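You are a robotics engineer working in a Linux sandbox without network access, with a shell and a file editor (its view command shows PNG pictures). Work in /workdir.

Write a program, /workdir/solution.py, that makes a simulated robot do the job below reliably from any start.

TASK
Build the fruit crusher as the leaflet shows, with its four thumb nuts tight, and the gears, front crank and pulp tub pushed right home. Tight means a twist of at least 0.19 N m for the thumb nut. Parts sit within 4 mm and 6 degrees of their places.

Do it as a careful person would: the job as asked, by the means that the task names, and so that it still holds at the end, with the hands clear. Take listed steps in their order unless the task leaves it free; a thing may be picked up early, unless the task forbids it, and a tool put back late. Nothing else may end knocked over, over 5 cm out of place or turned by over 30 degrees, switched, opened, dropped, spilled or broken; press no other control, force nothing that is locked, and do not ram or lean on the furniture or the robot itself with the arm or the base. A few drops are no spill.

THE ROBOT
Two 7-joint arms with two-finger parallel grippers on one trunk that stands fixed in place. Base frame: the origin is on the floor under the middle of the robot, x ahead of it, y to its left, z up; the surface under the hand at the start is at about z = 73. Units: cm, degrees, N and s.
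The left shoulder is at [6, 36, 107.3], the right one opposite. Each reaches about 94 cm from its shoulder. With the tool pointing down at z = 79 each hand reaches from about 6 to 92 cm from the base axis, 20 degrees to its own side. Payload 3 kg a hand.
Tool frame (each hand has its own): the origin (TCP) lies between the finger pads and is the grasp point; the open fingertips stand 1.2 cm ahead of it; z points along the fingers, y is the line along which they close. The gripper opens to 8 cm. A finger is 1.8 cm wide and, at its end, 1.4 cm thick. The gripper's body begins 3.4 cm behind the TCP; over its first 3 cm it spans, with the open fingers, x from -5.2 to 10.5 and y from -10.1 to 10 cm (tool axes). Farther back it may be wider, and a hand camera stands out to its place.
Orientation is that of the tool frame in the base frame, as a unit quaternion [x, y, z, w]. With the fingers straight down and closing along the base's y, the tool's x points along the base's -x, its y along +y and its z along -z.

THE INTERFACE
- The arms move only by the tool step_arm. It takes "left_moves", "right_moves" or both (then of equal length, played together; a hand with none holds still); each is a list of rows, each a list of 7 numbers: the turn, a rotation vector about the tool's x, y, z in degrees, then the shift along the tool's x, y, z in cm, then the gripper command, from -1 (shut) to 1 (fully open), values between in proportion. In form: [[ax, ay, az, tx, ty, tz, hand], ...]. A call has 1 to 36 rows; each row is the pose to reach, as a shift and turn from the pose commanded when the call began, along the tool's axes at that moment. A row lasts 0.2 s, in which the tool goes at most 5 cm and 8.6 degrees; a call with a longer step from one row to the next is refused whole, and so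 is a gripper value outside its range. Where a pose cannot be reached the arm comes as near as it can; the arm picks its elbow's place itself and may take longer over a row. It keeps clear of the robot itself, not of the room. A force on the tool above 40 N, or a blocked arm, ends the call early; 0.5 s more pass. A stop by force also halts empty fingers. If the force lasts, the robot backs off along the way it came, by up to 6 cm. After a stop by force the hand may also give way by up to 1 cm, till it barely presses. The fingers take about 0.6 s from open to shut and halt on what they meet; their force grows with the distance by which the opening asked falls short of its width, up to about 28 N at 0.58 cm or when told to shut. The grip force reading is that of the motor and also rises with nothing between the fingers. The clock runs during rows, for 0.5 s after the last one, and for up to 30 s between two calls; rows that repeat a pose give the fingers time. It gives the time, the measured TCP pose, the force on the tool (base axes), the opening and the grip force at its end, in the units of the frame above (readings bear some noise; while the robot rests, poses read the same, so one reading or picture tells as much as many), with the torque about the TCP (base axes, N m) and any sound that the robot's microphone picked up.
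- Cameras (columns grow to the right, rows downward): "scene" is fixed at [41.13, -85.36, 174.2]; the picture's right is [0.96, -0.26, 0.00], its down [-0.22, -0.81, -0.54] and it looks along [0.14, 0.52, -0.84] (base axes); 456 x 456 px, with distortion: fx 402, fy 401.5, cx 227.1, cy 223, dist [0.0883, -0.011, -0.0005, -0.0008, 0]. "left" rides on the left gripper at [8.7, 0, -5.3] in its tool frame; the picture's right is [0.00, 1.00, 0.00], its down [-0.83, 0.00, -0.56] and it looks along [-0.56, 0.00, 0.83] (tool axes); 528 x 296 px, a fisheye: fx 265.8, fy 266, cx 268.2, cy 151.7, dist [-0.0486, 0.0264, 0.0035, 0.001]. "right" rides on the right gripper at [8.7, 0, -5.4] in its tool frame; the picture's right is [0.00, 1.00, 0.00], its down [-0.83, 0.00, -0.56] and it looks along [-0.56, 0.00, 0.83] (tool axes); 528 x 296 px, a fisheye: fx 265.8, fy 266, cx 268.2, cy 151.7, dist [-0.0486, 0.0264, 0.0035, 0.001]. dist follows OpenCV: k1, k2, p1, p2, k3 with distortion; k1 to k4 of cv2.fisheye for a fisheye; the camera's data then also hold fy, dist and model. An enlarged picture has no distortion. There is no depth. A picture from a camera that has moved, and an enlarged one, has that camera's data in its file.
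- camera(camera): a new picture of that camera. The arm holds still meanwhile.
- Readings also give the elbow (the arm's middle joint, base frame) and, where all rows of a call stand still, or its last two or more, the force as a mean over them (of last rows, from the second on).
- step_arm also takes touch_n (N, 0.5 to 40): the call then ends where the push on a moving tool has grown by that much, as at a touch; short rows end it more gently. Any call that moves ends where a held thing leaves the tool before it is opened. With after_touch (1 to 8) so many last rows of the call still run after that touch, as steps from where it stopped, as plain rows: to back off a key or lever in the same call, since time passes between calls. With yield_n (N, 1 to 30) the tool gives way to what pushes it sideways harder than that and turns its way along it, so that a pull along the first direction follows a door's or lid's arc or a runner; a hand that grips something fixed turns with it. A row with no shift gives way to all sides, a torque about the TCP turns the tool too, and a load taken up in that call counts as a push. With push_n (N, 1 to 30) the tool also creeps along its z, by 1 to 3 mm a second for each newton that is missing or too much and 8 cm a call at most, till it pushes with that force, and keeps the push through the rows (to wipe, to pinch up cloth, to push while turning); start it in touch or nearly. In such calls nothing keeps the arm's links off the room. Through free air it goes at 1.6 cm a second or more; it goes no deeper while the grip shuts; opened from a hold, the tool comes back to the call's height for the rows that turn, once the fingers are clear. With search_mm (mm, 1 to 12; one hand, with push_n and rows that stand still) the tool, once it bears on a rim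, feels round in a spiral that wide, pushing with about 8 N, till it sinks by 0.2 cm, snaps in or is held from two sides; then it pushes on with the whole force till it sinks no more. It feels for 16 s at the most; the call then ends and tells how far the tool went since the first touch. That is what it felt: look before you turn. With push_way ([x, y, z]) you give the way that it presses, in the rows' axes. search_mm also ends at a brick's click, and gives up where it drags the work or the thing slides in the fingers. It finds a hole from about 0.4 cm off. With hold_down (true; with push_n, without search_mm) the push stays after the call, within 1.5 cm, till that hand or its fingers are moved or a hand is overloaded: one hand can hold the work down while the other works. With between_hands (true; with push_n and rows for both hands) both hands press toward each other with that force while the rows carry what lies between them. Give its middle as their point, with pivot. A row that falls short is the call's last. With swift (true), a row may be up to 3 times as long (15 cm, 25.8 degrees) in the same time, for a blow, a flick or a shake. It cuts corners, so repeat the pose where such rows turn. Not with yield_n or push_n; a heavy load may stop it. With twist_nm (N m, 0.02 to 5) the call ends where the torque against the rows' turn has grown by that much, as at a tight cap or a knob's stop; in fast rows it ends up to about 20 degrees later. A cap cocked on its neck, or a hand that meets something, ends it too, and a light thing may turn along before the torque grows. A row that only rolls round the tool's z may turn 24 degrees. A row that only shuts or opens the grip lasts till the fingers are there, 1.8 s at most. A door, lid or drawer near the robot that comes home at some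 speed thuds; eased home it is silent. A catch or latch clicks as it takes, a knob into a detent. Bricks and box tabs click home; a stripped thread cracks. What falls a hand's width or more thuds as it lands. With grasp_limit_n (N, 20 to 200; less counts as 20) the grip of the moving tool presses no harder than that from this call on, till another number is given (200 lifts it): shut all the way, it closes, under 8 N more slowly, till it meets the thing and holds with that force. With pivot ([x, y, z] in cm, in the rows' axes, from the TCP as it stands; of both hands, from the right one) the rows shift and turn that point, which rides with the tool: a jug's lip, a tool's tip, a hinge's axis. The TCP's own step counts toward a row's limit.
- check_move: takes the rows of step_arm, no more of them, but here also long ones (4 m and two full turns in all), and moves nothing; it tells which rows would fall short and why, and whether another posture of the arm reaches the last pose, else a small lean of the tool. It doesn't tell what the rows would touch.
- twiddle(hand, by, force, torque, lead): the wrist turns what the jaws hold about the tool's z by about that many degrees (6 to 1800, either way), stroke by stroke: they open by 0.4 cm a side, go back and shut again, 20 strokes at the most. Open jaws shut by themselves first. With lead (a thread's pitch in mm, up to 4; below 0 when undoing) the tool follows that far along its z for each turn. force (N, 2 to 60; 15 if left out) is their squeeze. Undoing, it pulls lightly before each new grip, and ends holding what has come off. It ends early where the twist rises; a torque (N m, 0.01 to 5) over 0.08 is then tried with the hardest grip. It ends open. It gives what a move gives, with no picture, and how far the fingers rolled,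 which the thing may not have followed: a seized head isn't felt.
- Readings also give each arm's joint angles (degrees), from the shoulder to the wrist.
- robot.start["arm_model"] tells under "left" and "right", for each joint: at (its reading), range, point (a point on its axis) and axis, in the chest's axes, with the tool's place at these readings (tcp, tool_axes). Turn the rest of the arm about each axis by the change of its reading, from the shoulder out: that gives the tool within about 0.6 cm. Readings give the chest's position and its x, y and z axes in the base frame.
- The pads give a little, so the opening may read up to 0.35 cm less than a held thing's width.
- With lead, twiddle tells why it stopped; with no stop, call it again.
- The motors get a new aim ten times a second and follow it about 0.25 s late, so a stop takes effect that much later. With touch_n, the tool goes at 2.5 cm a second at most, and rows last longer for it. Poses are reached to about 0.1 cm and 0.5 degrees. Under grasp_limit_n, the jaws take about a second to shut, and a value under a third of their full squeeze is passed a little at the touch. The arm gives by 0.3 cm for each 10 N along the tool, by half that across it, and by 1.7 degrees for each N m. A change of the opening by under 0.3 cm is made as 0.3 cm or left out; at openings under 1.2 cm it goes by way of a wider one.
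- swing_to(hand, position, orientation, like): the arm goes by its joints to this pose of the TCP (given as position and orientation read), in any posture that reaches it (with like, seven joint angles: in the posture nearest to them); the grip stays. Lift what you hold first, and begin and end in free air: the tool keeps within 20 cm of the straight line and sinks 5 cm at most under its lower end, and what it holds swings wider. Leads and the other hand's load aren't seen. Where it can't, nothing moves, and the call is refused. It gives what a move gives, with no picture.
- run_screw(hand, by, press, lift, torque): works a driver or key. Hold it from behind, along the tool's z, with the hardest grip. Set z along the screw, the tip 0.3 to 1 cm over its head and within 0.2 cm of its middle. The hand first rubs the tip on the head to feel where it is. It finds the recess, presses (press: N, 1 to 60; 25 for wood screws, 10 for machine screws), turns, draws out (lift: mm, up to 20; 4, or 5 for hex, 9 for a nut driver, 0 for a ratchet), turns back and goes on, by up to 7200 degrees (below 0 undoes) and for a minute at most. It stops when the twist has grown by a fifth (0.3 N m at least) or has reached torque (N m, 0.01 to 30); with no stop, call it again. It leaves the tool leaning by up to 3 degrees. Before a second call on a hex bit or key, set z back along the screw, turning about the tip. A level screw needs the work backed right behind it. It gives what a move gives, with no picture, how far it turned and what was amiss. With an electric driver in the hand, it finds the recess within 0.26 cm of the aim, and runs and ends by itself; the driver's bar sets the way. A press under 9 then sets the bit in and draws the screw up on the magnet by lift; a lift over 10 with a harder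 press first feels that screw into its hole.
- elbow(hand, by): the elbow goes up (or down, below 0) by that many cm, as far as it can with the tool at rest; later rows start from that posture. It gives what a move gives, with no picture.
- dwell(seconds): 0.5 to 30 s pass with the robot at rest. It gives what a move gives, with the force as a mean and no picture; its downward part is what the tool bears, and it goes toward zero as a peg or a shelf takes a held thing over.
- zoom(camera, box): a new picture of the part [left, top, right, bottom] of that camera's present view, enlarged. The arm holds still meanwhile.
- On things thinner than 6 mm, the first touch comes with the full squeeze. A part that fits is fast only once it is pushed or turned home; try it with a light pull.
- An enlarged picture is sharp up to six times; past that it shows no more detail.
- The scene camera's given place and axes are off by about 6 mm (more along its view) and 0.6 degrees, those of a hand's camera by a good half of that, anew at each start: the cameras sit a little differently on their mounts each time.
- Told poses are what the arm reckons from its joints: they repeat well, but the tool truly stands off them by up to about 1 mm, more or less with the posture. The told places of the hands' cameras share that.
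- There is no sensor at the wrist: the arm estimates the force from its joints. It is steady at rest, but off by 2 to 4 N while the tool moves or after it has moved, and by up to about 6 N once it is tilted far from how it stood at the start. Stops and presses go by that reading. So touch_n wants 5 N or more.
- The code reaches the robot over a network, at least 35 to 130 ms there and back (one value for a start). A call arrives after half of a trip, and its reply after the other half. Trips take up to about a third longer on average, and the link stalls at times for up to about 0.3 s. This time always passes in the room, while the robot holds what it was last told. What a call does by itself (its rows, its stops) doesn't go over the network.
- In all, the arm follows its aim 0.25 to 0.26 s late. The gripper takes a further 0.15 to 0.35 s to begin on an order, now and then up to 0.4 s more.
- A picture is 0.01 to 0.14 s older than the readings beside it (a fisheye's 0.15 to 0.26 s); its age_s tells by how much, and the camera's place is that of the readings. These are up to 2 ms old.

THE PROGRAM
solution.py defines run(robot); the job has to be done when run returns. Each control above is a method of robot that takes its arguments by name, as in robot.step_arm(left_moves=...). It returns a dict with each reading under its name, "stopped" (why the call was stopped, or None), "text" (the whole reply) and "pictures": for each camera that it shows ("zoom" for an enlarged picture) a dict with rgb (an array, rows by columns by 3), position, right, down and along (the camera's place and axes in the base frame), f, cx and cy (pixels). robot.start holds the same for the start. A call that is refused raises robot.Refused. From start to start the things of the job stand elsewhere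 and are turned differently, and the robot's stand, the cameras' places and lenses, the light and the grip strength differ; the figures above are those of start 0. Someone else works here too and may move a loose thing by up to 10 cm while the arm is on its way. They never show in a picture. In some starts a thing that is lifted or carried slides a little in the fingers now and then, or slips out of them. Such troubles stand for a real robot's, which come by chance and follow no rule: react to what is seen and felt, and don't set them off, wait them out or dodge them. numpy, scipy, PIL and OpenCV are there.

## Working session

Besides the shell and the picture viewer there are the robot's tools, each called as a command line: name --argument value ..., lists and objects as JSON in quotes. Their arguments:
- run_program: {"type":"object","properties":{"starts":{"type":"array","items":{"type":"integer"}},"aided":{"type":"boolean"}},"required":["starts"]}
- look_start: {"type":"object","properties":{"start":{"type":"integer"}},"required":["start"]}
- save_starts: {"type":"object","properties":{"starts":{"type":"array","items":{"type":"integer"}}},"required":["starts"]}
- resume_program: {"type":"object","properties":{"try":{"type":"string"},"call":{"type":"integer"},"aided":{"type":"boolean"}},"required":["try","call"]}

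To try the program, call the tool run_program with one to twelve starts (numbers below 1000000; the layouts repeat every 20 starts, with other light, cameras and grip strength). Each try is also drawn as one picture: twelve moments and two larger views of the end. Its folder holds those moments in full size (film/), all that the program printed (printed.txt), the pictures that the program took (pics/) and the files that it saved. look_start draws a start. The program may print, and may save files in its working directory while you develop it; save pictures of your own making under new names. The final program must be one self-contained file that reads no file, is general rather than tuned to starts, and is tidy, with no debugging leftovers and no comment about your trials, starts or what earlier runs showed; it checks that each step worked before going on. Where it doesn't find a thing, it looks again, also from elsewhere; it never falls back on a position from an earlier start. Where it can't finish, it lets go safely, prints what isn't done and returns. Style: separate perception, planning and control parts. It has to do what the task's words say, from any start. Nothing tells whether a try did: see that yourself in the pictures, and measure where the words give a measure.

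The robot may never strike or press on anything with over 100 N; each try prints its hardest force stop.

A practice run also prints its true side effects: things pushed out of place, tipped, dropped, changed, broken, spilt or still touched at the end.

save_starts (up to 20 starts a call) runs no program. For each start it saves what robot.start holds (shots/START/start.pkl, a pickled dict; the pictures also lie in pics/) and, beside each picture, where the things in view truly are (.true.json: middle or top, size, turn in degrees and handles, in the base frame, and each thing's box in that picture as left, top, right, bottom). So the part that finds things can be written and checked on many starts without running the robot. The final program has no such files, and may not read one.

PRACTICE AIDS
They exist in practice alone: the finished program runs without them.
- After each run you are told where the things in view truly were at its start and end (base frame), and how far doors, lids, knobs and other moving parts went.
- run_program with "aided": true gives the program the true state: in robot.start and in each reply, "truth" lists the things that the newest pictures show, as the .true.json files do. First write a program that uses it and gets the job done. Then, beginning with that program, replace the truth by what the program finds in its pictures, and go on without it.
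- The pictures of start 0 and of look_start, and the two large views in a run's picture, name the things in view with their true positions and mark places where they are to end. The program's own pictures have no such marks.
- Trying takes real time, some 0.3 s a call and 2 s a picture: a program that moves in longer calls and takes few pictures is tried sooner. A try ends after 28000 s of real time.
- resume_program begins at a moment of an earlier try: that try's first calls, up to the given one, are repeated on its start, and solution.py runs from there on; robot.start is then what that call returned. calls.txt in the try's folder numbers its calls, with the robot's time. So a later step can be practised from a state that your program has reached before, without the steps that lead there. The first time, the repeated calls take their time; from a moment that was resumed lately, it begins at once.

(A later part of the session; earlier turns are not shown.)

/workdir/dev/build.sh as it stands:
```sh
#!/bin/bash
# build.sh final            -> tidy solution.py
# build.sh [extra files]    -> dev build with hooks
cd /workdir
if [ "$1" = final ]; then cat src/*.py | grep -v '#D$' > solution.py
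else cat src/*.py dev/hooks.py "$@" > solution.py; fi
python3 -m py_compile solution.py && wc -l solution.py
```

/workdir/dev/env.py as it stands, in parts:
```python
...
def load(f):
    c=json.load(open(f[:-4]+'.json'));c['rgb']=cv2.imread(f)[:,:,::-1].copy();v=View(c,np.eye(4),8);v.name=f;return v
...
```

```bash
cd /workdir && cat src/60_job.py src/34_scene.py
```

```text
# ======================================================================================
# The job
# ======================================================================================

ATTEMPTS = 6
NUT_TORQUE, NUT_PITCH_MM, PRESS_FORCE = 0.34, 1.5, 30
MESH = -15  # The gears mesh where the rolls of the two shafts add up to this.
AT_SHAFT_END = [tilted(90, -25), tilted(90, -35), tilted(270, 25), tilted(270, 35)]


def on_shaft(end, y=0.0, roll=0.0):
    return shift(end * SHAFT_X, y, SHAFT_Z) @ turn(Y, roll)


class Builder(Handler):
    """The leaflet's steps. Places are given in the frame's axes.

    Each step checks its own result, and can be begun again after a setback.
    """

    def fetch(self, kind, way_in):
        """Takes up a part so that it can go its way in; one that lies badly is shifted first."""
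        for _ in range(6):
            self.seek()
            for thing in self.scene.loose(kind):
                if kind == "gear" and slant(kind, thing.pose) <= 45 and not thing.bore_known:
                    self.read_bore(thing)
            goal = [self.scene.frame @ place for place in way_in]
            action = self.planner.next_action(kind, goal)
            if action is None:
                raise Setback(f"no {kind} can be brought to its place")
            note('action', type(action).__name__, action.arm.side, kind, action.thing.middle, action.cost, 'direct' if getattr(action, 'goal', None) is goal else 'DETOUR')  #D
            if isinstance(action, Stroke):
                (self.push_aside if kind == "bar" else self.square_up)(action)
                continue
            self.pick(action)
            if action.goal is goal:
                return
            self.set_down(action.goal)
        raise Setback(f"the {kind} can't be taken up the right way")

    def push_aside(self, stroke):
        short, _ = self.shove(stroke)
        start, end = (self.scene.frame @ pose for pose in stroke.path[1:])
        push = (end - start)[:3, 3]
        stroke.thing.pose = shift(*push - (0.4 + short) * unit(push)) @ stroke.thing.pose

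    def square_up(self, stroke):
        """Lets the jaws turn a part their own way, so that it can be gripped from there."""
        self.pinch(stroke)
        self.lose(stroke.thing)

    def leave_on_frame(self, place, spare=0.8):
        """Lets the load go, expecting it to settle at a place."""
        self.load.fitted = True
        thing = self.let_go(spare)
        thing.pose = self.scene.frame @ place
        return thing

    def confirm(self, thing, seat, slack, axis=Z):
        """Checks by eye that a part sits in its seat. One that doesn't counts as loose again."""
        place = self.inspect(thing, slack)
        slant = np.degrees(np.linalg.norm(place[:3, :3] @ axis - axis))
        if gap(place, seat)[0] > 0.28 or slant > 3:
            thing.fitted = False
            raise Setback(f"the {thing.kind} doesn't sit right")

    def press_home(self, thing, home, face, way, attitudes, opening, slack):
        """Pushes a part with the fingertips on its `face` until it stops, and checks where that is."""
        rest = home - (inverse(self.scene.frame) @ thing.pose)[:3, 3]
        paths = pushes(home + face, way, max(rest @ way, 0) + 0.7, attitudes)
        short, stopped = self.shove(self.planner.stroke(thing, paths, opening), PRESS_FORCE)
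        thing.pose = shift(*self.scene.frame[:3, :3] @ (rest - max(short, 0) * way)) @ thing.pose
        if (home - self.inspect(thing, slack)[:3, 3]) @ way > 0.2 or not stopped:
            raise Setback(f"the {thing.kind} is not right home")

    # ---- Blocks, rollers and bars ----

    def fit_block(self, end, side):
        seat = shift(end * SHAFT_X, side * WALL_Y, NOTCH_FLOOR + 1.3)
        block = self.scene.fitted_at("block", seat)
        if block is None:
            self.fetch("block", [shift(z=4.5) @ seat, seat])
            self.ease_in(shift(z=2.6) @ seat, -Z, 0.8, 2.7, seat[:3, 3] + 2 * Z, 5)
            block = self.leave_on_frame(seat)
        self.confirm(block, seat, [0.1, 0.1, 0.1, 1, 1, 1])

    def fit_roller(self, end):
        """The roller only just fits between the blocks. So its far end is rested on the far
        block, and its near end is swung down, dipped in and drawn to the near block."""
        def resting(tilt):
            return (shift(end * SHAFT_X, BODY_Y + 0.55, WALL_TOP + 0.05) @ turn(X, -tilt)
                    @ shift(0, -BODY_Y, 2.28))

        seat = on_shaft(end, 0, MESH / 2)
        roller = self.scene.fitted_at("roller", seat)
        if roller is None:
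            hang = next((tilt for tilt in range(HANG, 30, -8)
                         if self.planner.reaches("roller", shift(z=6) @ resting(tilt + 5), seat)), 30)
            self.fetch("roller", [shift(z=4) @ resting(hang), resting(hang / 2), resting(-5), seat])
            self.line_up(shift(z=2.5) @ resting(hang), seat[:3, 3] + [0, -1, 2], 13)
            self.slide(shift(z=1) @ resting(hang - 10), resting(hang - 15), speed=1.5)
            self.slide(*[resting(tilt) for tilt in np.linspace(hang - 15, -5, 7)[1:]], speed=2, touch=15)
            drawn = shift(y=-0.8) @ resting(-5)
            y = drawn[1, 3] + self.slide(drawn, speed=0.5, touch=12)[1]
            if self.slide(shift(0, y + 0.45, -0.05) @ seat, touch=15)[2] > 1.2:
                raise Setback("the roller won't go in")
            roller = self.leave_on_frame(seat)
        self.confirm(roller, seat, [0.1, 0.15, 0.2, 1.5, 4, 0.5], Y)

    def fit_bar(self, side):
        """The rollers leave the fingers no room, so the bar slides the last bit by itself."""
        seat = shift(0, side * WALL_Y, WALL_TOP + 0.5)
        bar = self.scene.fitted_at("bar", seat)
        if bar is None:
            self.fetch("bar", [shift(z=4.5) @ seat, shift(z=1.4) @ seat])
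            entry = shift(z=STUD_TOP - WALL_TOP) @ seat
            depth = 1.9 - 0.3 * abs(self.grip.pose[0, 3])
            focus = apply(entry @ self.grip.pose, [4.5 + max(0, self.grasp[0, 3]), 0, 1])
            self.ease_in(entry, -Z, 0.8, depth, focus, 9)
            bar = self.leave_on_frame(seat)
        self.confirm(bar, seat, [0.1, 0.1, 0.2, 0.5, 1.5, 0.5])

    # ---- Nuts ----

    def start_nut(self, entry):
        """Sets a nut on its stud. The jaws stay shut on it."""
        self.fetch("nut", [shift(z=2.4) @ entry, entry])
        self.line_up(shift(z=0.9) @ entry, entry[:3, 3] - Z, 5)
        slip = to_twist(self.grasp @ self.grip.pose)
        if abs(slip[0]) > 0.25 or abs(slip[2]) > 0.5 or abs(slip[4]) > 4:
            raise Setback("the nut sits askew in the fingers")
        self.slide(shift(z=0.3) @ entry)
        self.slide(shift(z=-1.4) @ entry, speed=0.4, touch=6)
        nut, self.load = self.load, None
        nut.fitted, nut.pose = True, self.arm.tool @ self.grasp
        return nut

    def fit_nut(self, end, side):
        seat = shift(end * STUD_X, side * WALL_Y, WALL_TOP + 2.6)
        nut = self.scene.fitted_at("nut", seat)
        if nut is None:
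            nut = self.start_nut(shift(*seat[:2, 3], STUD_TOP + 1.6))
        else:
            place = shift(*seat[:2, 3], (inverse(self.scene.frame) @ nut.pose)[2, 3])
            grips = sorted(FITTING_GRIPS["nut"], key=lambda grip: grip.cost)
            paths = [[shift(z=5) @ place @ grip.pose, place @ grip.pose] for grip in grips]
            self.begin(self.planner.stroke(nut, paths, 3.8))
        tight = self.arm.screw(NUT_TORQUE, NUT_PITCH_MM, (nut.pose - self.scene.frame @ seat)[2, 3])
        nut.pose = self.scene.frame @ seat
        self.withdraw()
        if gap(self.inspect(nut, [0.05, 0.05, 0.4, 0.5, 0.5, 0.1]), seat)[0] > 0.3 or not tight:
            raise Setback("the nut is not tight on its bar")

    # ---- Gears and crank ----

    def shaft_roll(self, end):
        """Measures how far the square of a shaft is turned about y."""
        self.use(self.right)
        view = self.look(apply(self.scene.frame, [end * SHAFT_X, -9.5, SHAFT_Z]), 19, 4, 60, -5)
        if view:
            place = self.scene.frame @ on_shaft(end, 0, MESH / 2)
            others = self.scene.bodies(self.scene.fitted_at("roller", on_shaft(end)))
            pose, rating = search([view], SHAFT, place, [0.1, 0.1, 0.1, 0.1, 20, 0.1], others, place)
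            note('shaft', to_twist(inverse(place) @ pose) + [0, 0, 0, 0, MESH / 2, 0], rating)  #D
            show(view, [(SHAFT, pose)], others, f'shaft {rating:.2f}')  #D
            if rating > SURE:
                return wrap(to_twist(inverse(place) @ pose)[4], 90) + MESH / 2
        raise Setback("the shaft's square can't be made out")

    def turn_shaft(self, end, wanted, tolerance):
        """Brings a shaft near a roll by pinching its square. Returns the roll that it has."""
        for _ in range(3):
            roll = self.shaft_roll(end)
            if abs(roll - wanted) < tolerance:
                return roll
            paths = [[shift(z=5) @ tool, tool] for yaw, lean in ((90, -18), (270, 18))
                     for tool in [on_shaft(end, -9.9, wanted) @ hold((0, 0, 0), yaw, lean)]]
            self.pinch(self.planner.stroke(self.scene.fitted_at("roller", on_shaft(end)), paths, 2))
            tolerance += 2
        raise Setback("the shaft won't stay as it is turned")

    def read_bore(self, gear):
        """Finds how a gear's square hole is turned, which its twelve teeth don't tell."""
        self.use_near(gear.middle)
        axis = heading(gear.pose[:3, 1])
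        bearing = self.arm.kinematics.bearing(gear.middle)
        for yaw in sorted((axis, axis + 180), key=lambda yaw: abs(wrap(yaw - bearing))):
            if view := self.look(gear.middle, 22, 4.5, yaw, -5):
                if not self.locate(gear, view):
                    break
                others = self.scene.bodies(gear)
                poses = [gear.pose @ turn(Y, roll) for roll in (0, 30, 60)]
                ratings = [fit([view], BORE, pose, [0.04] * 3 + [0.1, 1, 0.1], others, pose)[1]
                           for pose in poses]
                note('bore', np.array(ratings))  #D
                show(view, [(BORE, poses[np.argmax(ratings)])], others, 'bore')  #D
                if max(ratings) > np.median(ratings) + 0.15:
                    gear.pose, gear.bore_known = poses[np.argmax(ratings)], True
                    return
        raise Setback("the gear's hole can't be made out")

    def fit_gear(self, end):
        home, slack = on_shaft(end, SHOULDER_Y - 0.695), [0.05, 0.3, 0.05, 0.5, 4, 0.5]
        gear = self.scene.fitted_at("gear", home)
        if gear is None:
            mate = self.scene.fitted_at("gear", on_shaft(-end, SHOULDER_Y))
            roll = self.turn_shaft(end, MESH - self.shaft_roll(-end) if mate else MESH / 2, 5)
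            entry = on_shaft(end, SHAFT_END_Y - 0.695, roll)
            self.fetch("gear", [shift(y=-0.9) @ entry, shift(y=1.75) @ entry])
            self.ease_in(entry, Y, 0.9, 1.75, [end * SHAFT_X, -9, SHAFT_Z], 6)
            gear = self.leave_on_frame(shift(y=1.75) @ entry, 0.5)
            self.inspect(gear, slack)
        self.press_home(gear, home[:3, 3], -0.695 * Y, Y, AT_SHAFT_END, 1.8, slack)

    def fit_crank(self):
        home, slack = on_shaft(-1, SHOULDER_Y - 1.39), [0.05, 0.3, 0.05, 0.5, 30, 0.5]
        crank = self.scene.fitted_at("crank", home)
        if crank is None:
            self.seek()
            flip = 180 * (self.scene.loose("crank")[0].pose[2, 2] < 0)
            entry = on_shaft(-1, SHAFT_END_Y, self.turn_shaft(-1, MESH / 2, 9) + flip)
            self.fetch("crank", [shift(y=-1.1) @ entry, shift(y=1.7) @ entry])
            self.ease_in(entry, Y, 1.1, 1.85, apply(entry, [2, -0.6, 0]), 8, PRESS_FORCE)
            crank = self.leave_on_frame(on_shaft(-1, SHAFT_END_Y + 1.5, 80))
            self.inspect(crank, slack)
        self.press_home(crank, home[:3, 3], -2.9 * Y, Y, AT_SHAFT_END, 0, slack)

    def hang_crank(self):
        """Leads the crank's handle between the jaws, past the mark as need be, till it hangs straight."""
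        crank, aim = self.scene.fitted_at("crank", on_shaft(-1)), 90
        for tolerance in (2, 2, 2.5, 3, 4):
            if crank is None:
                break
            roll = to_twist(inverse(self.scene.frame) @ crank.pose)[4]
            if abs(roll - 90) < tolerance:
                return
            aim += np.clip(90 - roll, -5, 5)
            handles = [apply(on_shaft(-1, SHOULDER_Y - 1.39, angle), [7, -6.2, 0])
                       for angle in np.linspace(roll, aim, 4)]
            paths = [[hold(point, yaw, lean) for point in (handles[0] + 4 * Z, *handles)]
                     for yaw, lean in ((90, -20), (270, 35), (270, 45))]
            self.arm.creep(self.begin(self.planner.stroke(crank, paths, 3.4))[1:], 1.5)
            self.arm.set_jaws(2.2)
            self.arm.set_jaws(3.4)
            crank.pose = crank.pose @ turn(Y, 90 - roll)
            self.withdraw()
            self.inspect(crank, [0.05, 0.1, 0.05, 0.5, 6, 0.5])
        raise Setback("the crank doesn't hang straight down")

    # ---- Hopper and tub ----

    def fit_hopper(self):
        seat = shift(z=SEAT_TOP)
        hopper = self.scene.fitted_at("hopper", seat)
        if hopper is None:
            self.fetch("hopper", [shift(z=3.5) @ seat, seat])
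            self.ease_in(shift(z=RIM_TOP), -Z, 1.3, 0.85, [0, 0, SEAT_TOP + 3], 14)
            hopper = self.leave_on_frame(seat)
        self.confirm(hopper, seat, [0.15, 0.15, 0.2, 1.5, 1.5, 1])

    def fit_tub(self):
        home = shift(0.2, 0, BOARD_TOP)
        tub = self.scene.fitted_at("tub", home)
        if tub is None:
            entry, rest = shift(-16.2, 0, BOARD_TOP + 0.45), shift(-8.4, 0, BOARD_TOP)
            self.fetch("tub", [shift(-1.1, 0, 8) @ entry, shift(-1.1) @ entry, rest])
            self.ease_in(entry, X, 1.1, 7.8, [-13, 0, 5], 12)
            self.slide(rest)
            tub = self.leave_on_frame(rest)
        attitudes = [turn(X, roll) @ tilted(0, -30) for roll in (0, 10, -10, 18, -18)]
        self.press_home(tub, home[:3, 3], np.array([-10, 0, 3.0]), X, attitudes, 0,
                        [0.3, 0.2, 0.05, 0.2, 0.2, 1.5])

    # ---- The whole ----

    def steps(self):
        ends, sides = {1: "rear", -1: "front"}, {1: "left", -1: "right"}
        corners = {(end, side): f"{ends[end]} {sides[side]}" for side in SIGNS for end in SIGNS}
        return ([("finding the parts", self.survey)]
                + [(f"{name} bearing block", self.fit_block, *at) for at, name in corners.items()]
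                + [(f"{name} roller", self.fit_roller, end) for end, name in ends.items()]
                + [(f"{name} keeper bar", self.fit_bar, side) for side, name in sides.items()]
                + [(f"{name} thumb nut", self.fit_nut, *at) for at, name in corners.items()]
                + [(f"{name} gear", self.fit_gear, end) for end, name in ends.items()]
                + [("crank", self.fit_crank), ("crank straight down", self.hang_crank),
                   ("hopper", self.fit_hopper), ("pulp tub", self.fit_tub)])

    def attempt(self, name, step, *where):
        """Does a step, anew after each setback. Tells whether it is done."""
        for retry in range(ATTEMPTS):
            try:
                if retry:
                    self.recover()
                step(*where)
                return True
            except (Setback, self.robot.Refused) as trouble:
                print(f"{name}: {trouble}")
                note('SETBACK', name, trouble)  #D
        return False

    def stand_clear(self):
        if self.load:
            self.recover()
        self.park()


def run(robot):
    builder = Builder(robot)
    left_over = list(itertools.dropwhile(lambda step: builder.attempt(*step), builder.steps()))
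    builder.attempt("standing clear", builder.stand_clear)
    if left_over:
        print("Not done:", ", ".join(step[0] for step in left_over))
    else:
        print("The fruit crusher is built.")


def on_table(view, shape, pose, level, others):
    """Whether the table's colour shows round a body."""
    corners = apply(pose, shape.corners) * [1, 1, 0]
    outward = ring(0.8, level, 24)
    points = corners[np.argmax(outward @ corners.T, axis=1)] + outward
    points = points[view.shows(view.project(points)) & view.in_sight(points, [(shape, pose), *others], 0.1)]
    return view.coloured("table", view.project(points)).sum() > 0.3 * len(points)


def overlap(first, second):
    """Whether two bodies share a good part of the smaller one's ground."""
    small, large = sorted((ConvexHull(apply(pose, shape.corners)[:, :2])
                           for shape, pose in (first, second)), key=lambda hull: hull.volume)
    rim = small.points[small.vertices]
    return (outside_by(large, (rim + rim.mean(axis=0)) / 2) < 0).mean() > 0.25


class Thing:
    def __init__(self, kind, pose):
        self.kind, self.shape, self.pose = kind, SHAPES[kind], pose
        self.fitted = kind == "frame"
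        self.bore_known = False

    @property
    def middle(self):
        return apply(self.pose, self.shape.middle)


class Scene:
    """What the robot believes to stand where."""

    def __init__(self):
        self.level = TABLE_Z
        self.things = []
        self.footprints = np.zeros((0, 2))

    @property
    def frame(self):
        return self.things[0].pose

    @property
    def ground(self):
        """The part of the table that is known to be there, since things have stood round it."""
        return ConvexHull(self.footprints)

    def add(self, kind, pose):
        self.things.append(Thing(kind, pose))
        self.footprints = np.vstack([self.footprints, apply(pose, SHAPES[kind].corners)[:, :2]])
        for load, place in RACK_LOADS.get(kind, ()):
            self.add(load, pose @ place)

    def move_frame(self, pose):
        """Takes a fresh measure of the frame; all that is fitted goes with it."""
        change = pose @ inverse(self.frame)
        for thing in self.things:
            if thing.fitted:
                thing.pose = from_twist(to_twist(change @ thing.pose))

    def loose(self, kind):
        return [thing for thing in self.things if thing.kind == kind and not thing.fitted]

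    def fitted_at(self, kind, place):
        """The fitted part of a kind that lies nearest a place on the frame, if any is near."""
        for thing in self.things:
            near = gap(thing.pose, self.frame @ place)[0] < 3.5 or COUNTS.get(kind) == 1
            if thing.kind == kind and thing.fitted and near:
                return thing
        return None

    def bodies(self, *without):
        return [(thing.shape, thing.pose) for thing in self.things if thing not in without]

    def sightings(self, views, finder, most):
        """(pose, support) of things that the views bear out and nothing known accounts for."""
        known, shape = self.bodies(), finder.shape

        def best_apart(results, least, count):
            kept = []
            for pose, rating in sorted(results, key=lambda result: -result[1]):
                rivals = known + [(shape, other) for other, _ in kept]
                if rating > least and not any(overlap((shape, pose), rival) for rival in rivals):
                    kept.append((pose, rating))
            return kept[:count]

        def in_all_views(pose):
            lengths = np.array([view.edges_of(shape, pose, known)[3].sum() for view in views])
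            fits = [(fit([view], shape, pose, ON_TABLE / 2, known, reaches=(4, 2)), length ** 2)
                    for view, length in zip(views, lengths) if length >= 0.4 * lengths.max()]
            mean = np.average([[*twist_between(pose, found), rating] for (found, rating), _ in fits],
                              axis=0, weights=[weight for _, weight in fits])
            whole = max(view.shows(view.project(apply(pose, shape.corners))).mean() for view in views)
            return nudged(pose, mean[:6]), mean[6] * (whole if shape.radius < 20 else 1)

        glimpses = [result for view in views
                    for result in finder.find(view, self.level, known, most + 2)
                    if on_table(view, shape, result[0], self.level, known)]
        checked = [in_all_views(nudged(pose, [0, 0, 0, 0, 0, yaw]))
                   for pose, _ in best_apart(glimpses, 0.35, most + 4) for yaw in (0, 180)]
        note('sightings', finder.kind, [(p[:2, 3].round(1).tolist(), round(float(r), 2)) for p, r in checked])  #D
        return best_apart(checked, 0.4, most)

    def missing(self):
        """How many things of each kind are yet to be found."""
        return collections.Counter(COUNTS) - collections.Counter(thing.kind for thing in self.things)

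    def take_stock(self, views):
        """Adds the missing things that the views show standing upright on the table."""
        for kind in COUNTS:
            if wanted := self.missing()[kind]:
                for pose, _ in self.sightings(views, Finder(kind), wanted):
                    self.add(kind, pose)

    def fresh(self, kind, results, least):
        """The well supported (pose, support) pairs that aren't known things, the best first."""
        taken = np.reshape([thing.middle for thing in self.things if thing.kind == kind], (-1, 3))
        return [(pose, rating) for pose, rating in sorted(results, key=lambda result: -result[1])
                if rating > least
                and (np.abs(taken - apply(pose, SHAPES[kind].middle)) > [1.1, 1.1, 3]).any(axis=1).all()]

    def likenesses(self, view, kind):
        """Poses at which a view from above may show a missing thing, the likeliest first.

        It may lie any way up, on the table, on the frame's board or back in its rack.
        """
        known, shape = self.bodies(), SHAPES[kind]
        found = [result for attitude in RESTS[kind] for finder in [Finder(kind, attitude)]
                 for height in (0, BOARD_TOP)
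                 for result in finder.find(view, self.level + height, known, 2)]
        slots = [rack.pose @ place for rack in self.things
                 for load, place in RACK_LOADS.get(rack.kind, ()) if load == kind]
        found += [search([view], shape, slot, [0.1, 0.5, 0.1, 1, 12, 1], known, slot) for slot in slots]
        note('likenesses', kind, [(p[:3, 3].round(1).tolist(), round(float(r), 2)) for p, r in self.fresh(kind, found, 0)[:4]])  #D
        return [pose for pose, _ in self.fresh(kind, found, 0.25)]

    def make_out(self, views, kind):
        """Adds a missing thing if close views, the first of them from above, agree on it."""
        known, shape = self.bodies(), SHAPES[kind]
        swivel = min(6, 20 / shape.radius)
        results = []
        for pose in self.likenesses(views[0], kind)[:6]:
            pivot = shift(*apply(pose, shape.middle))
            for yaw in range(0, 360, 90 if kind == "block" else 180):
                turned = pivot @ turn(Z, yaw) @ inverse(pivot) @ pose
                results.append(search(views, shape, turned, [0.25, 0.25, 0.5, *[swivel] * 3], known, pivot))
        note('make out', kind, [(p[:3, 3].round(1).tolist(), p[2, :3].round(2).tolist(), round(float(r), 2)) for p, r in self.fresh(kind, results, 0)[:4]])  #D
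        for pose, _ in self.fresh(kind, results, SURE)[:1]:
            [show(view, [(shape, pose)], known, 'made out') for view in views]  #D
            self.add(kind, pose)
```

```bash
cd /workdir && cat dev/hooks.py dev/x_run.py dev/lg.sh; cat /tmp/t1.py; grep -rn "fingers rolled" runs/030_start141*/ 2>/dev/null | head -3
```

```text
# ---------------------------------------------------------------- dev hooks
import time as _time, pickle as _pickle, os as _os
np.set_printoptions(suppress=True, linewidth=200, precision=2)
_CALLS = [0]
_T0 = _time.time()
def note(*a):
    with open('log.txt', 'a') as f: print(f'[{_CALLS[0]} {_time.time()-_T0:.0f}s]', *[np.round(x, 3) if isinstance(x, (float, np.floating)) else x for x in a], file=f)
def keep_view(arm, view):
    view.call = _CALLS[0]
    with open('views.pkl', 'ab') as f:
        _pickle.dump(dict(call=_CALLS[0], side=arm.side, tool=arm.tool, opening=arm.opening, correction=arm.correction, told=view.told, truth=_TRUTH[0]), f)
_TRUTH = [None]
class Logged:
    def __init__(s, robot): s._r = robot; s.start = robot.start; s.Refused = robot.Refused
    def __getattr__(s, name):
        if name.startswith('_'): raise AttributeError(name)
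        def call(**kw):
            try: r = getattr(s._r, name)(**kw)
            except s.Refused as e:
                note('  REFUSED', name, e); raise
            _CALLS[0] += 1
            if r.get('truth') is not None: _TRUTH[0] = r['truth']
            h = kw.get('hand') or kw.get('camera') or ('left' if 'left_moves' in kw else 'right')
            o = {k: v for k, v in kw.items() if not k.endswith('_moves') and k not in ('hand', 'box', 'camera')}
            if name == 'zoom' or h + '_position' not in r: note('  .', name, h[0], r['text'][:300] if name == 'check_move' else '')
            else:
                rows = kw.get(h + '_moves', [])
                note('  .', name, h[0], len(rows), np.array(rows[-1]) if rows else '', o or '', 'p', np.array(r[h + '_position']), 'F', np.array(r[h + '_force']).round(1), 'M', np.array(r[h + '_moment']),
                     'w', r[h + '_gripper_width'], 'g', r[h + '_grasp_force'], 'j', np.array(r[h + '_joint angles']).round().astype(int), r['stopped'] or '')
                extra = [l for l in r['text'].split('\n') if l.strip() and not l.startswith(('left_', 'right_', 'chest', 'time', 'truth', 'left joints', 'right joints'))]
                if extra: note('    T', ' | '.join(extra)[:500])
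            return r
        return call
def show(view, items, others=(), txt=''):
    im = np.ascontiguousarray(view.rgb[:, :, ::-1])
    for k, (sh, T) in enumerate(items):
        px = view.edges_of(sh, T, [o for j, o in enumerate(items) if j != k] + list(others))[1]
        for p in px: cv2.circle(im, tuple(np.round(p * 16).astype(int)), 10, (255, 0, 255) if k == 0 else (0, 255, 255), -1, cv2.LINE_AA, 4)
    cv2.putText(im, txt, (3, 520), 0, 0.6, (0, 0, 255), 2)
    cv2.imwrite(f'o{_CALLS[0]:04d}.jpg', im, [cv2.IMWRITE_JPEG_QUALITY, 88])
    names = {id(v): k for k, v in SHAPES.items()}
    with open('shown.pkl', 'ab') as f:
        _pickle.dump(dict(call=view.call, txt=txt, items=[(names.get(id(s)), T) for s, T in items], others=[(names.get(id(s)), T) for s, T in others]), f)

def save_state(b, k):
    d = dict(step=k, calls=_CALLS[0], start={a: v for a, v in b.robot.start.items() if a not in ('pictures', 'truth')},
             pics={s: {a: (v if a != 'rgb' else v[:4, :4]) for a, v in b.robot.start['pictures'][s].items()} for s in ('left', 'right')},
             arms={a.side: {x: v for x, v in a.__dict__.items() if x not in ('robot', 'kinematics')} for a in (b.left, b.right)},
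             frames={a.side: f for a, f in b.frames.items()}, arm=b.arm.side, level=b.scene.level, headroom=b.headroom, footprints=b.scene.footprints,
             things=[{x: v for x, v in t.__dict__.items() if x != 'shape'} for t in b.scene.things])
    _pickle.dump(d, open(f'state_{k:02d}_{_CALLS[0]}.pkl', 'wb'))
def run(robot):
    import base64
    robot = Logged(robot); first = 0
    if RESUME:
        d = _pickle.loads(base64.b64decode(RESUME)); robot.start = dict(d['start'], pictures=d['pics'])
    b = Builder(robot)
    if RESUME:
        first, _CALLS[0] = d['step'], d['calls']
        for a in (b.left, b.right): a.__dict__.update(d['arms'][a.side]); b.frames[a] = d['frames'][a.side]
        b.arm, b.scene.level, b.headroom = getattr(b, d['arm']), d['level'], d['headroom'] or 6.5
        for t in d['things']: b.scene.things.append(Thing(t['kind'], t['pose'])); b.scene.things[-1].__dict__.update(t)
        b.scene.footprints = d.get('footprints', np.vstack([apply(t.pose, t.shape.corners)[:, :2] for t in b.scene.things]))
    for k, step in enumerate(b.steps()):
        if first <= k <= LAST + 1:
            save_state(b, k)
            if k > LAST: break
            note('=====', k, step[0])
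            if not b.attempt(*step):
                print('GAVE UP at', k, step[0]); break
    else: print('BUILT')
    b.attempt('clear', b.stand_clear)
#!/bin/bash
# lg.sh [run] : compact log (no dwell/zoom, no joints)
r=$(ls -d /workdir/runs/${1}* | tail -1)
grep -v -e '\. dwell' -e '\. zoom' -e 'T stopped in row' $r/log.txt | sed -E 's/ j \[[^]]*\]//; s/ +/ /g; s/\[ /[/g; s/^\[([0-9]+) [0-9]+s\]/\1/; s/\. step_arm/./; s/; the commanded pose.*//; s/the force on the tool changed by as much as was asked/TOUCH/; s/ M \[[^]]*\]//' | cut -c1-${2:-330}
exec(open('/workdir/dev/env.py').read())
b=restore('030_start146',15); t=b.scene.loose('crank')[0]
t.pose=[d for d in shown('030_start146').values() if d['txt'].startswith('made')][-1]['items'][0][1]
for g in carrying_grips(t,b.scene.level,(0,15,-15,30)):
    tool=t.pose@g.pose; path=[tool,tool@shift(z=-3),tool@shift(z=-HOVER),shift(z=5)@tool,shift(z=10)@tool]
    print(g.width,round(heading(tool[:3,0])),round(np.degrees(np.arcsin(tool[2,0]))),why(b,t,path,g.width+1.2))
cv2.imwrite('/tmp/a.png',topmap(b,sc=7)[80:480,380:860])
runs/030_start141/log.txt:678:[298 593s]     T head pan, tilt: [-10.8, 49.2] | fingers rolled: 1000.0 | strokes: 7
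runs/030_start141/log.txt:680:[299 635s]     T head pan, tilt: [-10.8, 49.2] | fingers rolled: 900.0 | strokes: 6
runs/030_start141/log.txt:682:[300 667s]     T head pan, tilt: [-10.8, 49.2] | fingers rolled: 415.0 | strokes: 5 | stopped: the twist at the wrist rose to the torque asked for
```

```bash
cd /workdir && sed -n 1,200p src/20_models.py
```

```text
# ======================================================================================
# The kit and the hand
# ======================================================================================
# The frame's own axes: x from its open front to its back, y to the left, z up from the table.
# Shafts lie along y, with their square ends toward -y.

SIGNS = (1, -1)
TABLE_Z = 73.0
ALONG_Y = turn(X, -90)
BOARD_TOP, NOTCH_FLOOR, WALL_TOP, SEAT_TOP, STUD_TOP, RIM_TOP = 1.6, 9.9, 12.5, 14.5, 14.9, 15.2
WALL_Y, SHAFT_X, SHAFT_Z, STUD_X = 5.6, 2.6, 11.55, 8.5
BODY_Y, SHOULDER_Y, SHAFT_END_Y = 4.25, -7.0, -10.4


def chamfered(xs, ys, zs, cut):
    """A box with its top edges cut off."""
    corners = box(xs, ys, (zs[0], zs[1] - cut))
    low, high = corners.min(axis=0) + cut, corners.max(axis=0) - cut
    return np.vstack([corners, box((low[0], high[0]), (low[1], high[1]), zs[1:])])


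def frame_shape():
    solids = [box(10.98, 9.96, (0, BOARD_TOP)), box((6.65, 7.45), 4.7, (BOARD_TOP, 2.87))]
    for side in SIGNS:
        wall = (side * 4.7, side * 6.5)
        solids.append(box(9.8, wall, (BOARD_TOP, NOTCH_FLOOR)))
        solids += [chamfered(span, wall, (NOTCH_FLOOR, WALL_TOP), 0.15)
                   for span in ((-9.8, -3.9), 1.3, (3.9, 9.8))]
        solids.append(box((side * 5.5, side * 6.7), 4.6, (7.55, SEAT_TOP)))
        solids.append(chamfered((side * 6.25, side * 6.7), 4.6, (SEAT_TOP, RIM_TOP), 0.1))
        for end in SIGNS:
            solids.append(chamfered((end * 5.5, end * 6.25), (side * 4.3, side * 4.6),
                                    (SEAT_TOP, RIM_TOP), 0.1))
            solids.append(lathe((0.385, WALL_TOP), (0.385, STUD_TOP - 0.09), (0.295, STUD_TOP),
                                sides=16) + [end * STUD_X, side * WALL_Y, 0])
    return Shape(solids)


def block_shape():
    solids = [box(0.7, 0.95, (0, 1.0))]
    for side in SIGNS:
        solids.append(np.vstack([box((side * 0.7, side * 1.25), 1.25, (0, 2.4)),
                                 box((side * 0.9, side * 1.25), 1.25, (2.6,))]))
        solids += [box((side * 1.25, side * 1.65), (end * 0.951, end * 1.25), (0, 2.6))
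                   for end in SIGNS]
    return Shape([solid - [0, 0, 1.3] for solid in solids], step=0.12)


def roller_shape():
    wave = ((2.478, 0.03), (2.465, 0.086), (2.436, 0.149), (2.36, 0.248), (2.07, 0.53))
    ridge = np.vstack([box((x,), half, BODY_Y) for x, half in wave])
    solids = [lathe((2.18, -BODY_Y), (2.18, BODY_Y), sides=36)]
    solids += [apply(turn(Z, 30 * k), ridge) for k in range(12)]
    return Shape([apply(ALONG_Y, solid) for solid in solids] + shaft_solids(7.0), step=0.25)


def shaft_solids(far_end):
    end = np.vstack([square(0.455, SHOULDER_Y), square(0.455, SHAFT_END_Y + 0.12),
                     square(0.335, SHAFT_END_Y)])
    return [apply(ALONG_Y, lathe((0.65, SHOULDER_Y), (0.65, far_end), sides=24)), apply(ALONG_Y, end)]


def bar_shape():
    holes = [(ring(0.5, face * 0.49, 20) + [end * STUD_X, 0, 0], face * Z)
             for end in SIGNS for face in SIGNS]
    return Shape([box(9.7, 0.84, 0.49)], holes, step=0.2)


def nut_shape():
    return Shape([lathe((0.785, -1.6), (0.785, 0.2)), lathe((1.32, 0.2), (1.32, 1.6))],
                 [(ring(0.45, face * 1.6, 20), face * Z) for face in SIGNS], step=0.15)


def gear_shape():
    tooth = np.vstack([box((1.97, 2.52), 0.285, 0.55), box((2.95,), 0.115, 0.55),
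                       box((1.97, 2.95), 0.02, 0.695)])
    solids = [lathe((2.07, -0.695), (2.07, 0.695), sides=36)]
    solids += [apply(turn(Z, 30 * k), tooth) for k in range(12)]
    return Shape([apply(ALONG_Y, solid) for solid in solids], step=0.17)


def bore_shape():
    """The two mouths of a gear's square hole."""
    mouths = [(apply(ALONG_Y, square(0.595, face * 0.695)), face * Y) for face in SIGNS]
    return Shape([box(0.03, 0.03, 0.03)], mouths, step=0.06)


def crank_shape():
    """The origin is the socket's mouth; the arm lies along x."""
    handle = lathe((0.79, -2.9), (1.07, -3.38), (1.07, -7.42), (0.79, -7.9), sides=24)
    return Shape([apply(ALONG_Y, lathe((1.095, -2.9), (1.095, 0))),
                  box((0, 7.78), (-2.9, -2.35), 0.65), apply(ALONG_Y, handle) + [7, 0, 0]],
                 [(apply(ALONG_Y, square(0.595, 0)), Y)], step=0.15)


def hopper_shape():
    levels = [(6.15, 4.2, 0), (6.15, 4.2, 1.2), (7.5, 7, 6.2), (7.5, 7, 7.8)]
    solids = []
    for tier, side in itertools.product(zip(levels, levels[1:]), SIGNS):
        solids.append(np.vstack([box((side * (x - 0.3), side * x), y, (z,)) for x, y, z in tier]))
        solids.append(np.vstack([box(x - 0.3, (side * (y - 0.3), side * y), (z,))
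                                 for x, y, z in tier]))
    return Shape(solids)


def tub_shape():
    solids = [box(6.4, 4.3, (0, 0.3)), box((-10, -6.4), 1.2, (2.75, 4.4))]
    for side in SIGNS:
        solids += [box(6.4, (side * 4, side * 4.3), (0.3, 5)),
                   box((side * 6.1, side * 6.4), 4, (0.3, 5))]
    return Shape(solids)


def roller_rack_shape():
    solids = [box(7.38, 7.4, (0, 0.78))]
    for side in SIGNS:
        rail = (side * 4.92, side * 6.12)
        solids.append(box(6.9, rail, (0.78, 3)))
        solids += [box(span, rail, (3, 3.95)) for span in ((-6.9, -4.95), 3.48, (4.95, 6.9))]
    return Shape(solids, step=0.4)


def gear_rack_shape():
    solids = [box(3.95, 4.92, (0, 1.18))]
    for middle, side in itertools.product((2.7, -2.7), SIGNS):
        solids += [box(3.18, (middle + side * 0.86, middle + side * 1.22), (1.18, 2.6)),
                   box((side * 2.83, side * 3.18), (middle - 0.86, middle + 0.86), (1.18, 2.6))]
    return Shape(solids, step=0.3)


def leaflet_shape():
    """The origin is the middle of the lower edge; the marks are the frames round the drawings."""
    slope = turn(Y, -60.6)
    panels = [(0.85, 27.3, 20.2, -20.2), (9.75, 18.6, 20.2, -20.2), (9.75, 27.3, 0, -10.1),
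              (0.85, 27.3, 20.2, 10.1)]
    marks = [(apply(slope, box(panel[:2], panel[2:], (0,))[[0, 1, 3, 2]]), slope[:3, 2])
             for panel in panels]
    return Shape([np.vstack([box((15.7,), 21.1, (0,)), apply(slope, box((0, 30.5), 21.1, (0,)))])],
                 marks, step=0.8)


def pad_shape():
    """The black pad of the finger on the tool's +y side."""
    depth = (0.005, 0.95)
    return Shape([np.vstack([box(0.878, depth, (-0.53, 0.98)), box(0.75, depth, (1.08,)),
                             box(0.51, depth, (1.21,))])], step=0.08)


def finger_shape():
    """The finger on the tool's +y side, with its pad's face at y = 0."""
    return Shape([np.vstack([box(0.88, (0, 1.5), (-0.6, 0.9)), box(0.58, (0, 1.5), (1.2,))]),
                  np.vstack([box(0.9, (0.75, 1.7), (-0.6,)), box(1.05, (1.8, 2.65), (-2.2,))]),
                  box(1.05, (1.1, 2.65), (-3.4, -2.2))], step=0.3)


def palm_shape():
    front = [box(x, y, (-3.4,)) for x, y in ((1.7, 10.1), (2.1, 5))]
    back = [box(x, y, (-8, -10.3)) for x, y in ((1.6, 10.45), (2.3, 8.8), (3.2, 4))]
    return Shape([np.vstack(front + back)], step=0.8)


def wrist_shape():
    """The wrist, and the camera and plug that stand out from it, in the tool's frame."""
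    return Shape([box((6.9, 10.8), 1.5, (-4.6, -8.7)), box((3, 8), 1, (-7, -11)),
                  box((-5.2, -2.5), 2.2, (-4.1, -8.4)), box(4, 8.8, (-11.5, -15)),
                  lathe((4.2, -10.3), (4.8, -11.3), (5.5, -19), (5.5, -29), sides=12)], step=0.8)


SHAPES = {"frame": frame_shape(), "block": block_shape(), "roller": roller_shape(),
          "bar": bar_shape(), "nut": nut_shape(), "gear": gear_shape(), "crank": crank_shape(),
          "hopper": hopper_shape(), "tub": tub_shape(), "roller rack": roller_rack_shape(),
          "gear rack": gear_rack_shape(), "leaflet": leaflet_shape()}
SHAFT, BORE, PAD = Shape(shaft_solids(-BODY_Y), step=0.07), bore_shape(), pad_shape()
FINGER, PALM, WRIST = finger_shape(), palm_shape(), wrist_shape()
RACK_LOADS = {
    "roller rack": [("roller", shift(side * 4.22, 0, 3.65) @ turn(Y, side * 7.5))
                    for side in SIGNS],
    "gear rack": [("gear", shift(0, side * 2.7, 4.07) @ turn(Y, -15)) for side in SIGNS]}
COUNTS = {"leaflet": 1, "roller rack": 1, "gear rack": 1, "hopper": 1, "tub": 1, "bar": 2,
          "crank": 1, "block": 4, "nut": 4, "roller": 2, "gear": 2}
# The attitudes in which a thing may come to lie after a fall.
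RESTS = dict.fromkeys(COUNTS, [np.eye(4)]) | {
    "block": [np.eye(4), turn(X, 90), turn(Y, 90), turn(X, 180)],
    "nut": [np.eye(4), turn(X, 76), turn(X, 180)], "roller": [turn(Y, roll) for roll in (0, 30, 60)],
    "gear": [turn(Y, 15), turn(X, 90)], "crank": [np.eye(4), turn(Y, 180)]}
POINTING_DOWN = turn(Y, 180)


def hand_bodies(tool, opening):
    """The hand as (shape, pose) pairs."""
    return [(FINGER, tool @ shift(y=opening / 2)),
            (FINGER, tool @ turn(Z, 180) @ shift(y=opening / 2)), (PALM, tool), (WRIST, tool)]
```

```bash
cd /workdir && cat dev/env.py dev/sub.py; dev/build.sh final && python3 /tmp/t1.py; python3 -c "
import pickle,glob
d=pickle.load(open(sorted(glob.glob('/workdir/shots/*/start.pkl'))[0],'rb')); print(list(d))"
```

```text
import os
os.environ['OMP_NUM_THREADS']=os.environ['OPENBLAS_NUM_THREADS']='1'
import json,sys,glob,time,pickle
for _f in sorted(glob.glob('/workdir/src/*.py')): exec(compile(open(_f).read(),_f,'exec'))
np.set_printoptions(suppress=True,linewidth=160)
def load(f):
    c=json.load(open(f[:-4]+'.json'));c['rgb']=cv2.imread(f)[:,:,::-1].copy();v=View(c,np.eye(4),8);v.name=f;return v
def draw(v,items,sc=1.0,txt=None):
    im=cv2.resize(v.rgb[:,:,::-1],None,fx=sc,fy=sc,interpolation=cv2.INTER_CUBIC if sc>1 else cv2.INTER_AREA)
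    for k,(sh,T) in enumerate(items):
        _,px,_,_=v.edges_of(sh,T,[o for j,o in enumerate(items) if j!=k])
        for p in px: cv2.circle(im,tuple(np.round(((p+.5)*sc-.5)*16).astype(int)),8,(255,0,255),-1,cv2.LINE_AA,4)
    if txt: cv2.putText(im,txt,(3,14),0,0.45,(0,0,255),1)
    return im
def tile(ims,cols,out):
    ims=list(ims)
    while len(ims)%cols: ims.append(np.zeros_like(ims[0]))
    cv2.imwrite(out,np.vstack([np.hstack(ims[i:i+cols]) for i in range(0,len(ims),cols)]))
def loadrun(run):
    run=run if '/' in run else glob.glob(f'/workdir/runs/{run}*')[0]
    recs=[]
    with open(run+'/views.pkl','rb') as f:
        while True:
            try: recs.append(pickle.load(f))
            except EOFError: break
    files=sorted(glob.glob(run+'/pics/*_zoom.png'),key=lambda f:int(f.split('/')[-1].split('_')[0]))[-len(recs):]
    out=[]
    for f,r in zip(files,recs):
        v=load(f); v.__dict__.update(r); v.screens=hand_bodies(v.tool,v.opening)[:3]; v.pose=v.corrected(r['correction'] if r['correction'].shape==(6,) else np.zeros(6)); out.append(v)
    return out
def note(*a): pass
NAMES={'bearing block':'block','fluted roller':'roller','gear':'gear','keeper bar':'bar','crank':'crank','hopper':'hopper','pulp tub':'tub','thumb nut':'nut'}
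def truth(start):
    seen={}
    for f in glob.glob(f'/workdir/shots/{start%20}/pics/*.true.json'):
        for t in json.load(open(f))['things']: seen[(t['name'],tuple(t['centre']))]=(NAMES[t['name']],np.array(t['centre']),t['yaw'])
    return list(seen.values())
FRAMES=[(60,-20),(60,-15),(45,-10),(60,-10),(60,-15),(55,-15),(65,-15),(50,-10),(55,-5),(55,-5),(55,-5),(60,-5),(45,-5),(60,-25),(55,-10),(60,-20),(60,-5),(75,-15),(45,-25),(65,-25)]
def survey_views(run):
    V=loadrun(run); fr=np.load(os.path.dirname(V[0].name)+'/../frame.npy'); fr=shift(*fr[:3,3])@turn(Z,heading(fr[:3,0])); out=[]
    for side in ('left','right'):
        W=[v for v in V if v.side==side]; pads=[v for v in W if v.opening<7]; k=W.index(pads[-1]); fv=[v for v in W[k+1:k+5] if v.focal>505]
        c,f=calibrate(fv,pads,fr)
        for v in W:
            if v not in pads: v.pose=v.corrected(c); out.append(v)
    return out,f
def show(*a): pass
def keep_view(*a): pass
class FakeRobot: pass
def restore(run, step):
    d=pickle.load(open(sorted(glob.glob(f'/workdir/runs/{run}*/state_{step:02d}_*.pkl'))[-1],'rb'))
    r=FakeRobot(); r.start=dict(d['start'],pictures=d['pics']); b=Builder(r)
    for a in (b.left,b.right): a.__dict__.update(d['arms'][a.side]); b.frames[a]=d['frames'][a.side]
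    b.arm,b.scene.level,b.headroom=getattr(b,d['arm']),d['level'],d['headroom']
    for t in d['things']: b.scene.things.append(Thing(t['kind'],t['pose'])); b.scene.things[-1].__dict__.update(t)
    b.headroom=b.headroom or 6.5
    b.scene.footprints = d.get('footprints', np.vstack([apply(t.pose, t.shape.corners)[:, :2] for t in b.scene.things]))
    return b
def shown(run):
    run=glob.glob(f'/workdir/runs/{run}*')[0]; out={}
    with open(run+'/shown.pkl','rb') as f:
        while True:
            try: d=pickle.load(f); out[d['call']]=d
            except EOFError: break
    return out
def srun(k): return f'{24+k//10:03d}_start{100+k}'
def topmap(b, extra=(), txt='', sc=3.6):
    im=np.full((int(90*sc),int(130*sc),3),255,np.uint8)
    P=lambda p:np.round(np.c_[(58-p[:,1])*sc,(102-p[:,0])*sc]).astype(np.int32)
    col={'block':(0,120,255),'nut':(0,0,0),'gear':(0,200,230),'frame':(0,130,0),'crank':(0,130,0)}
    for a in (b.left,b.right):
        for r in (27,80): cv2.circle(im,tuple(P(a.kinematics.shoulder[None])[0].tolist()),int(r*sc),(255,200,200) if a is b.left else (200,200,255),1,cv2.LINE_AA)
    for t in b.scene.things:
        for s in t.shape.solids: cv2.polylines(im,[cv2.convexHull(P(apply(t.pose,s)))],True,col.get(t.kind,(110,110,110)),1,cv2.LINE_AA)
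    for sh,T,c in extra:
        for s in sh.solids: cv2.polylines(im,[cv2.convexHull(P(apply(T,s)))],True,c,1,cv2.LINE_AA)
    cv2.putText(im,txt,(3,16),0,0.55,(0,0,255),1); cv2.rectangle(im,(0,0),im.shape[1::-1],(0,0,0))
    return im
def why(b,thing,tools,opening):
    out=[]
    for a in (b.left,b.right):
        J,r=a.kinematics.solve(tools); out.append(f'{a.side[0]}{r.round().astype(int)}')
    worst={}
    for tool in tools:
        for nm,body in zip(('fin','fin','palm','wrist'),hand_bodies(tool,opening)):
            h=bounds(*body)[0][2]-b.scene.level
            if h<(0 if nm=='fin' else .5): worst[nm,'table']=h
            for t in b.scene.things:
                if t is not thing:
                    c=Obstacles(0,[(t.shape,t.pose)]).clearance([body],.2,False)
                    if c<.2: worst[nm,t.kind]=min(c,worst.get((nm,t.kind),9))
    return ' '.join(out)+' '+' '.join(f'{a}-{k}:{c:.1f}' for (a,k),c in worst.items())
import glob as _g
def _find(a):
    fs=[f for f in sorted(_g.glob('/workdir/src/*.py')) if a in open(f).read()]
    assert len(fs)==1 and open(fs[0]).read().count(a)==1,(fs,a); return fs[0]
def sub(a,b):
    f=_find(a); s=open(f).read(); open(f,'w').write(s.replace(a,b))
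def between(a,b,new):
    f=_find(a); s=open(f).read(); i=s.index(a); j=s.index(b,i+1) if b else len(s); open(f,'w').write(s[:i]+new+s[j:])
2268 solution.py
2.19 60 0 l[-99 -99 -99 -99 -99] r[6 6 6 6 6] fin-roller rack:-0.5
2.19 60 15 l[-99 -99 -99 -99 -99] r[14 13 11 10  6] fin-roller rack:-0.6
2.19 60 -15 l[-99 -99 -99 -99 -99] r[-29 -29 -30 -30 -30] fin-roller rack:-0.5 wrist-bar:0.0
2.19 60 30 l[-99 -99 -99 -99 -99] r[40 40 40 39 33] fin-roller rack:-0.7 palm-roller rack:-0.5 wrist-roller rack:-0.7
2.19 -120 0 l[-99 -99 -99 -99 -99] r[40 40 40 40 40] fin-roller rack:-0.5
2.19 -120 15 l[-99 -99 -99 -99 -99] r[40 40 40 40 40] fin-roller rack:-0.5
2.19 -120 -15 l[-99 -99 -99 -99 -99] r[40 40 40 40 40] fin-roller rack:-0.6
2.19 -120 30 l[-99 -99 -99 -99 -99] r[40 40 40 40 40] fin-roller rack:-0.5 wrist-frame:-0.4 wrist-roller:-1.7 wrist-gear:-1.7 wrist-bar:-0.8 wrist-nut:-0.8 wrist-block:-0.4 palm-roller:-1.3 palm-gear:-1.2
2.14 60 0 l[-99 -99 -99 -99 -99] r[6 6 6 6 6] palm-roller:-1.4 palm-gear:-0.5 wrist-frame:-1.2 wrist-roller:-1.5 wrist-gear:-1.0 wrist-bar:-1.3 wrist-block:-1.5 palm-nut:0.1
2.14 60 15 l[-99 -99 -99 -99 -99] r[15 12  9  9  6] wrist-frame:-1.0 wrist-roller:-1.2 wrist-gear:-1.5 wrist-bar:-0.5 wrist-block:-1.1
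2.14 60 -15 l[-99 -99 -99 -99 -99] r[-22 -23 -24 -24 -26] palm-frame:-2.0 palm-roller:-2.9 palm-gear:-2.7 palm-block:-1.7 wrist-frame:-1.4 wrist-roller:-1.6 wrist-gear:-2.8 wrist-bar:-1.6 wrist-block:-1.4 palm-bar:-1.9 palm-nut:-1.3 fin-roller:-0.4 fin-gear:-0.4
2.14 60 30 l[-99 -99 -99 -99 -99] r[36 39 40 40 36] wrist-roller:-0.9 wrist-gear:-0.7 wrist-block:0.1
2.14 -120 0 l[-99 -99 -99 -99 -99] r[40 40 40 40 40] palm-roller:-1.4 palm-gear:-0.5 wrist-roller:-0.9 wrist-gear:-0.9 wrist-bar:-0.5 palm-nut:0.1
2.14 -120 15 l[-99 -99 -99 -99 -99] r[40 40 40 40 40] palm-frame:-2.0 palm-roller:-2.9 palm-gear:-2.7 palm-block:-1.7 wrist-frame:-0.8 wrist-roller:-1.6 wrist-gear:-2.8 wrist-bar:-1.6 wrist-block:-0.9 palm-bar:-1.9 palm-nut:-1.3 fin-roller:-0.4 fin-gear:-0.4
2.14 -120 -15 l[-99 -99 -99 -99 -99] r[40 40 40 40 40] wrist-roller rack:-0.1
2.14 -120 30 l[-99 -99 -99 -99 -99] r[40 40 40 40 40] palm-frame:-2.8 palm-roller:-2.7 palm-gear:-2.9 palm-block:-2.9 wrist-frame:-2.9 wrist-roller:-3.1 wrist-gear:-4.5 wrist-bar:-4.2 wrist-nut:-1.7 wrist-block:-3.2 palm-bar:-2.8 fin-frame:-0.4 fin-roller:-0.2 fin-gear:-0.7 fin-block:-0.5 palm-nut:-1.2
0.55 150 0 l[-99 -99 -99 -99 -99] r[40 40 40 40 40] palm-roller:-1.1 palm-gear:-1.1 wrist-gear:-0.8
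0.55 150 15 l[-99 -99 -99 -99 -99] r[40 40 40 40 40] palm-gear:-0.2
0.55 150 -15 l[-99 -99 -99 -99 -99] r[36 38 40 40 40] palm-frame:-0.6 palm-roller:-2.5 palm-gear:-2.2 palm-block:-0.8 wrist-frame:-0.6 wrist-roller:-0.5 wrist-gear:-1.5 wrist-bar:-0.6 wrist-block:-0.5 palm-bar:-0.8
0.55 150 30 l[-99 -99 -99 -99 -99] r[40 40 40 40 40] palm-roller rack:-0.4 wrist-roller rack:0.1
0.55 -30 0 l[-99 -99 -99 -99 -99] r[40 40 40 40 40] palm-roller:-1.1 palm-gear:-1.1 wrist-gear:-0.8
0.55 -30 15 l[-99 -99 -99 -99 -99] r[40 40 40 40 40] palm-frame:-0.6 palm-roller:-2.5 palm-gear:-2.2 palm-block:-0.8 wrist-frame:-0.6 wrist-roller:-0.5 wrist-gear:-1.5 wrist-bar:-0.6 wrist-block:-0.5 palm-bar:-0.8
0.55 -30 -15 l[-99 -99 -99 -99 -99] r[38 38 39 39 40] wrist-roller rack:-0.3 palm-gear:-0.2
0.55 -30 30 l[-99 -99  15 -99 -99] r[21 23 28 30 40] palm-frame:-2.0 palm-roller:-2.2 palm-gear:-2.8 palm-block:-2.0 wrist-frame:-1.2 wrist-roller:-1.7 wrist-gear:-1.7 wrist-bar:-1.4 wrist-nut:-0.6 wrist-block:-1.7 palm-bar:-2.3
['stopped', 'text', 'time', 'left_position', 'left_orientation', 'left_force', 'left_moment', 'left_gripper_width', 'left_grasp_force', 'left_joint angles', 'left_elbow', 'right_position', 'right_orientation', 'right_force', 'right_moment', 'right_gripper_width', 'right_grasp_force', 'right_joint angles', 'right_elbow', 'chest position', 'chest axes', 'pictures', 'arm_model']
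```

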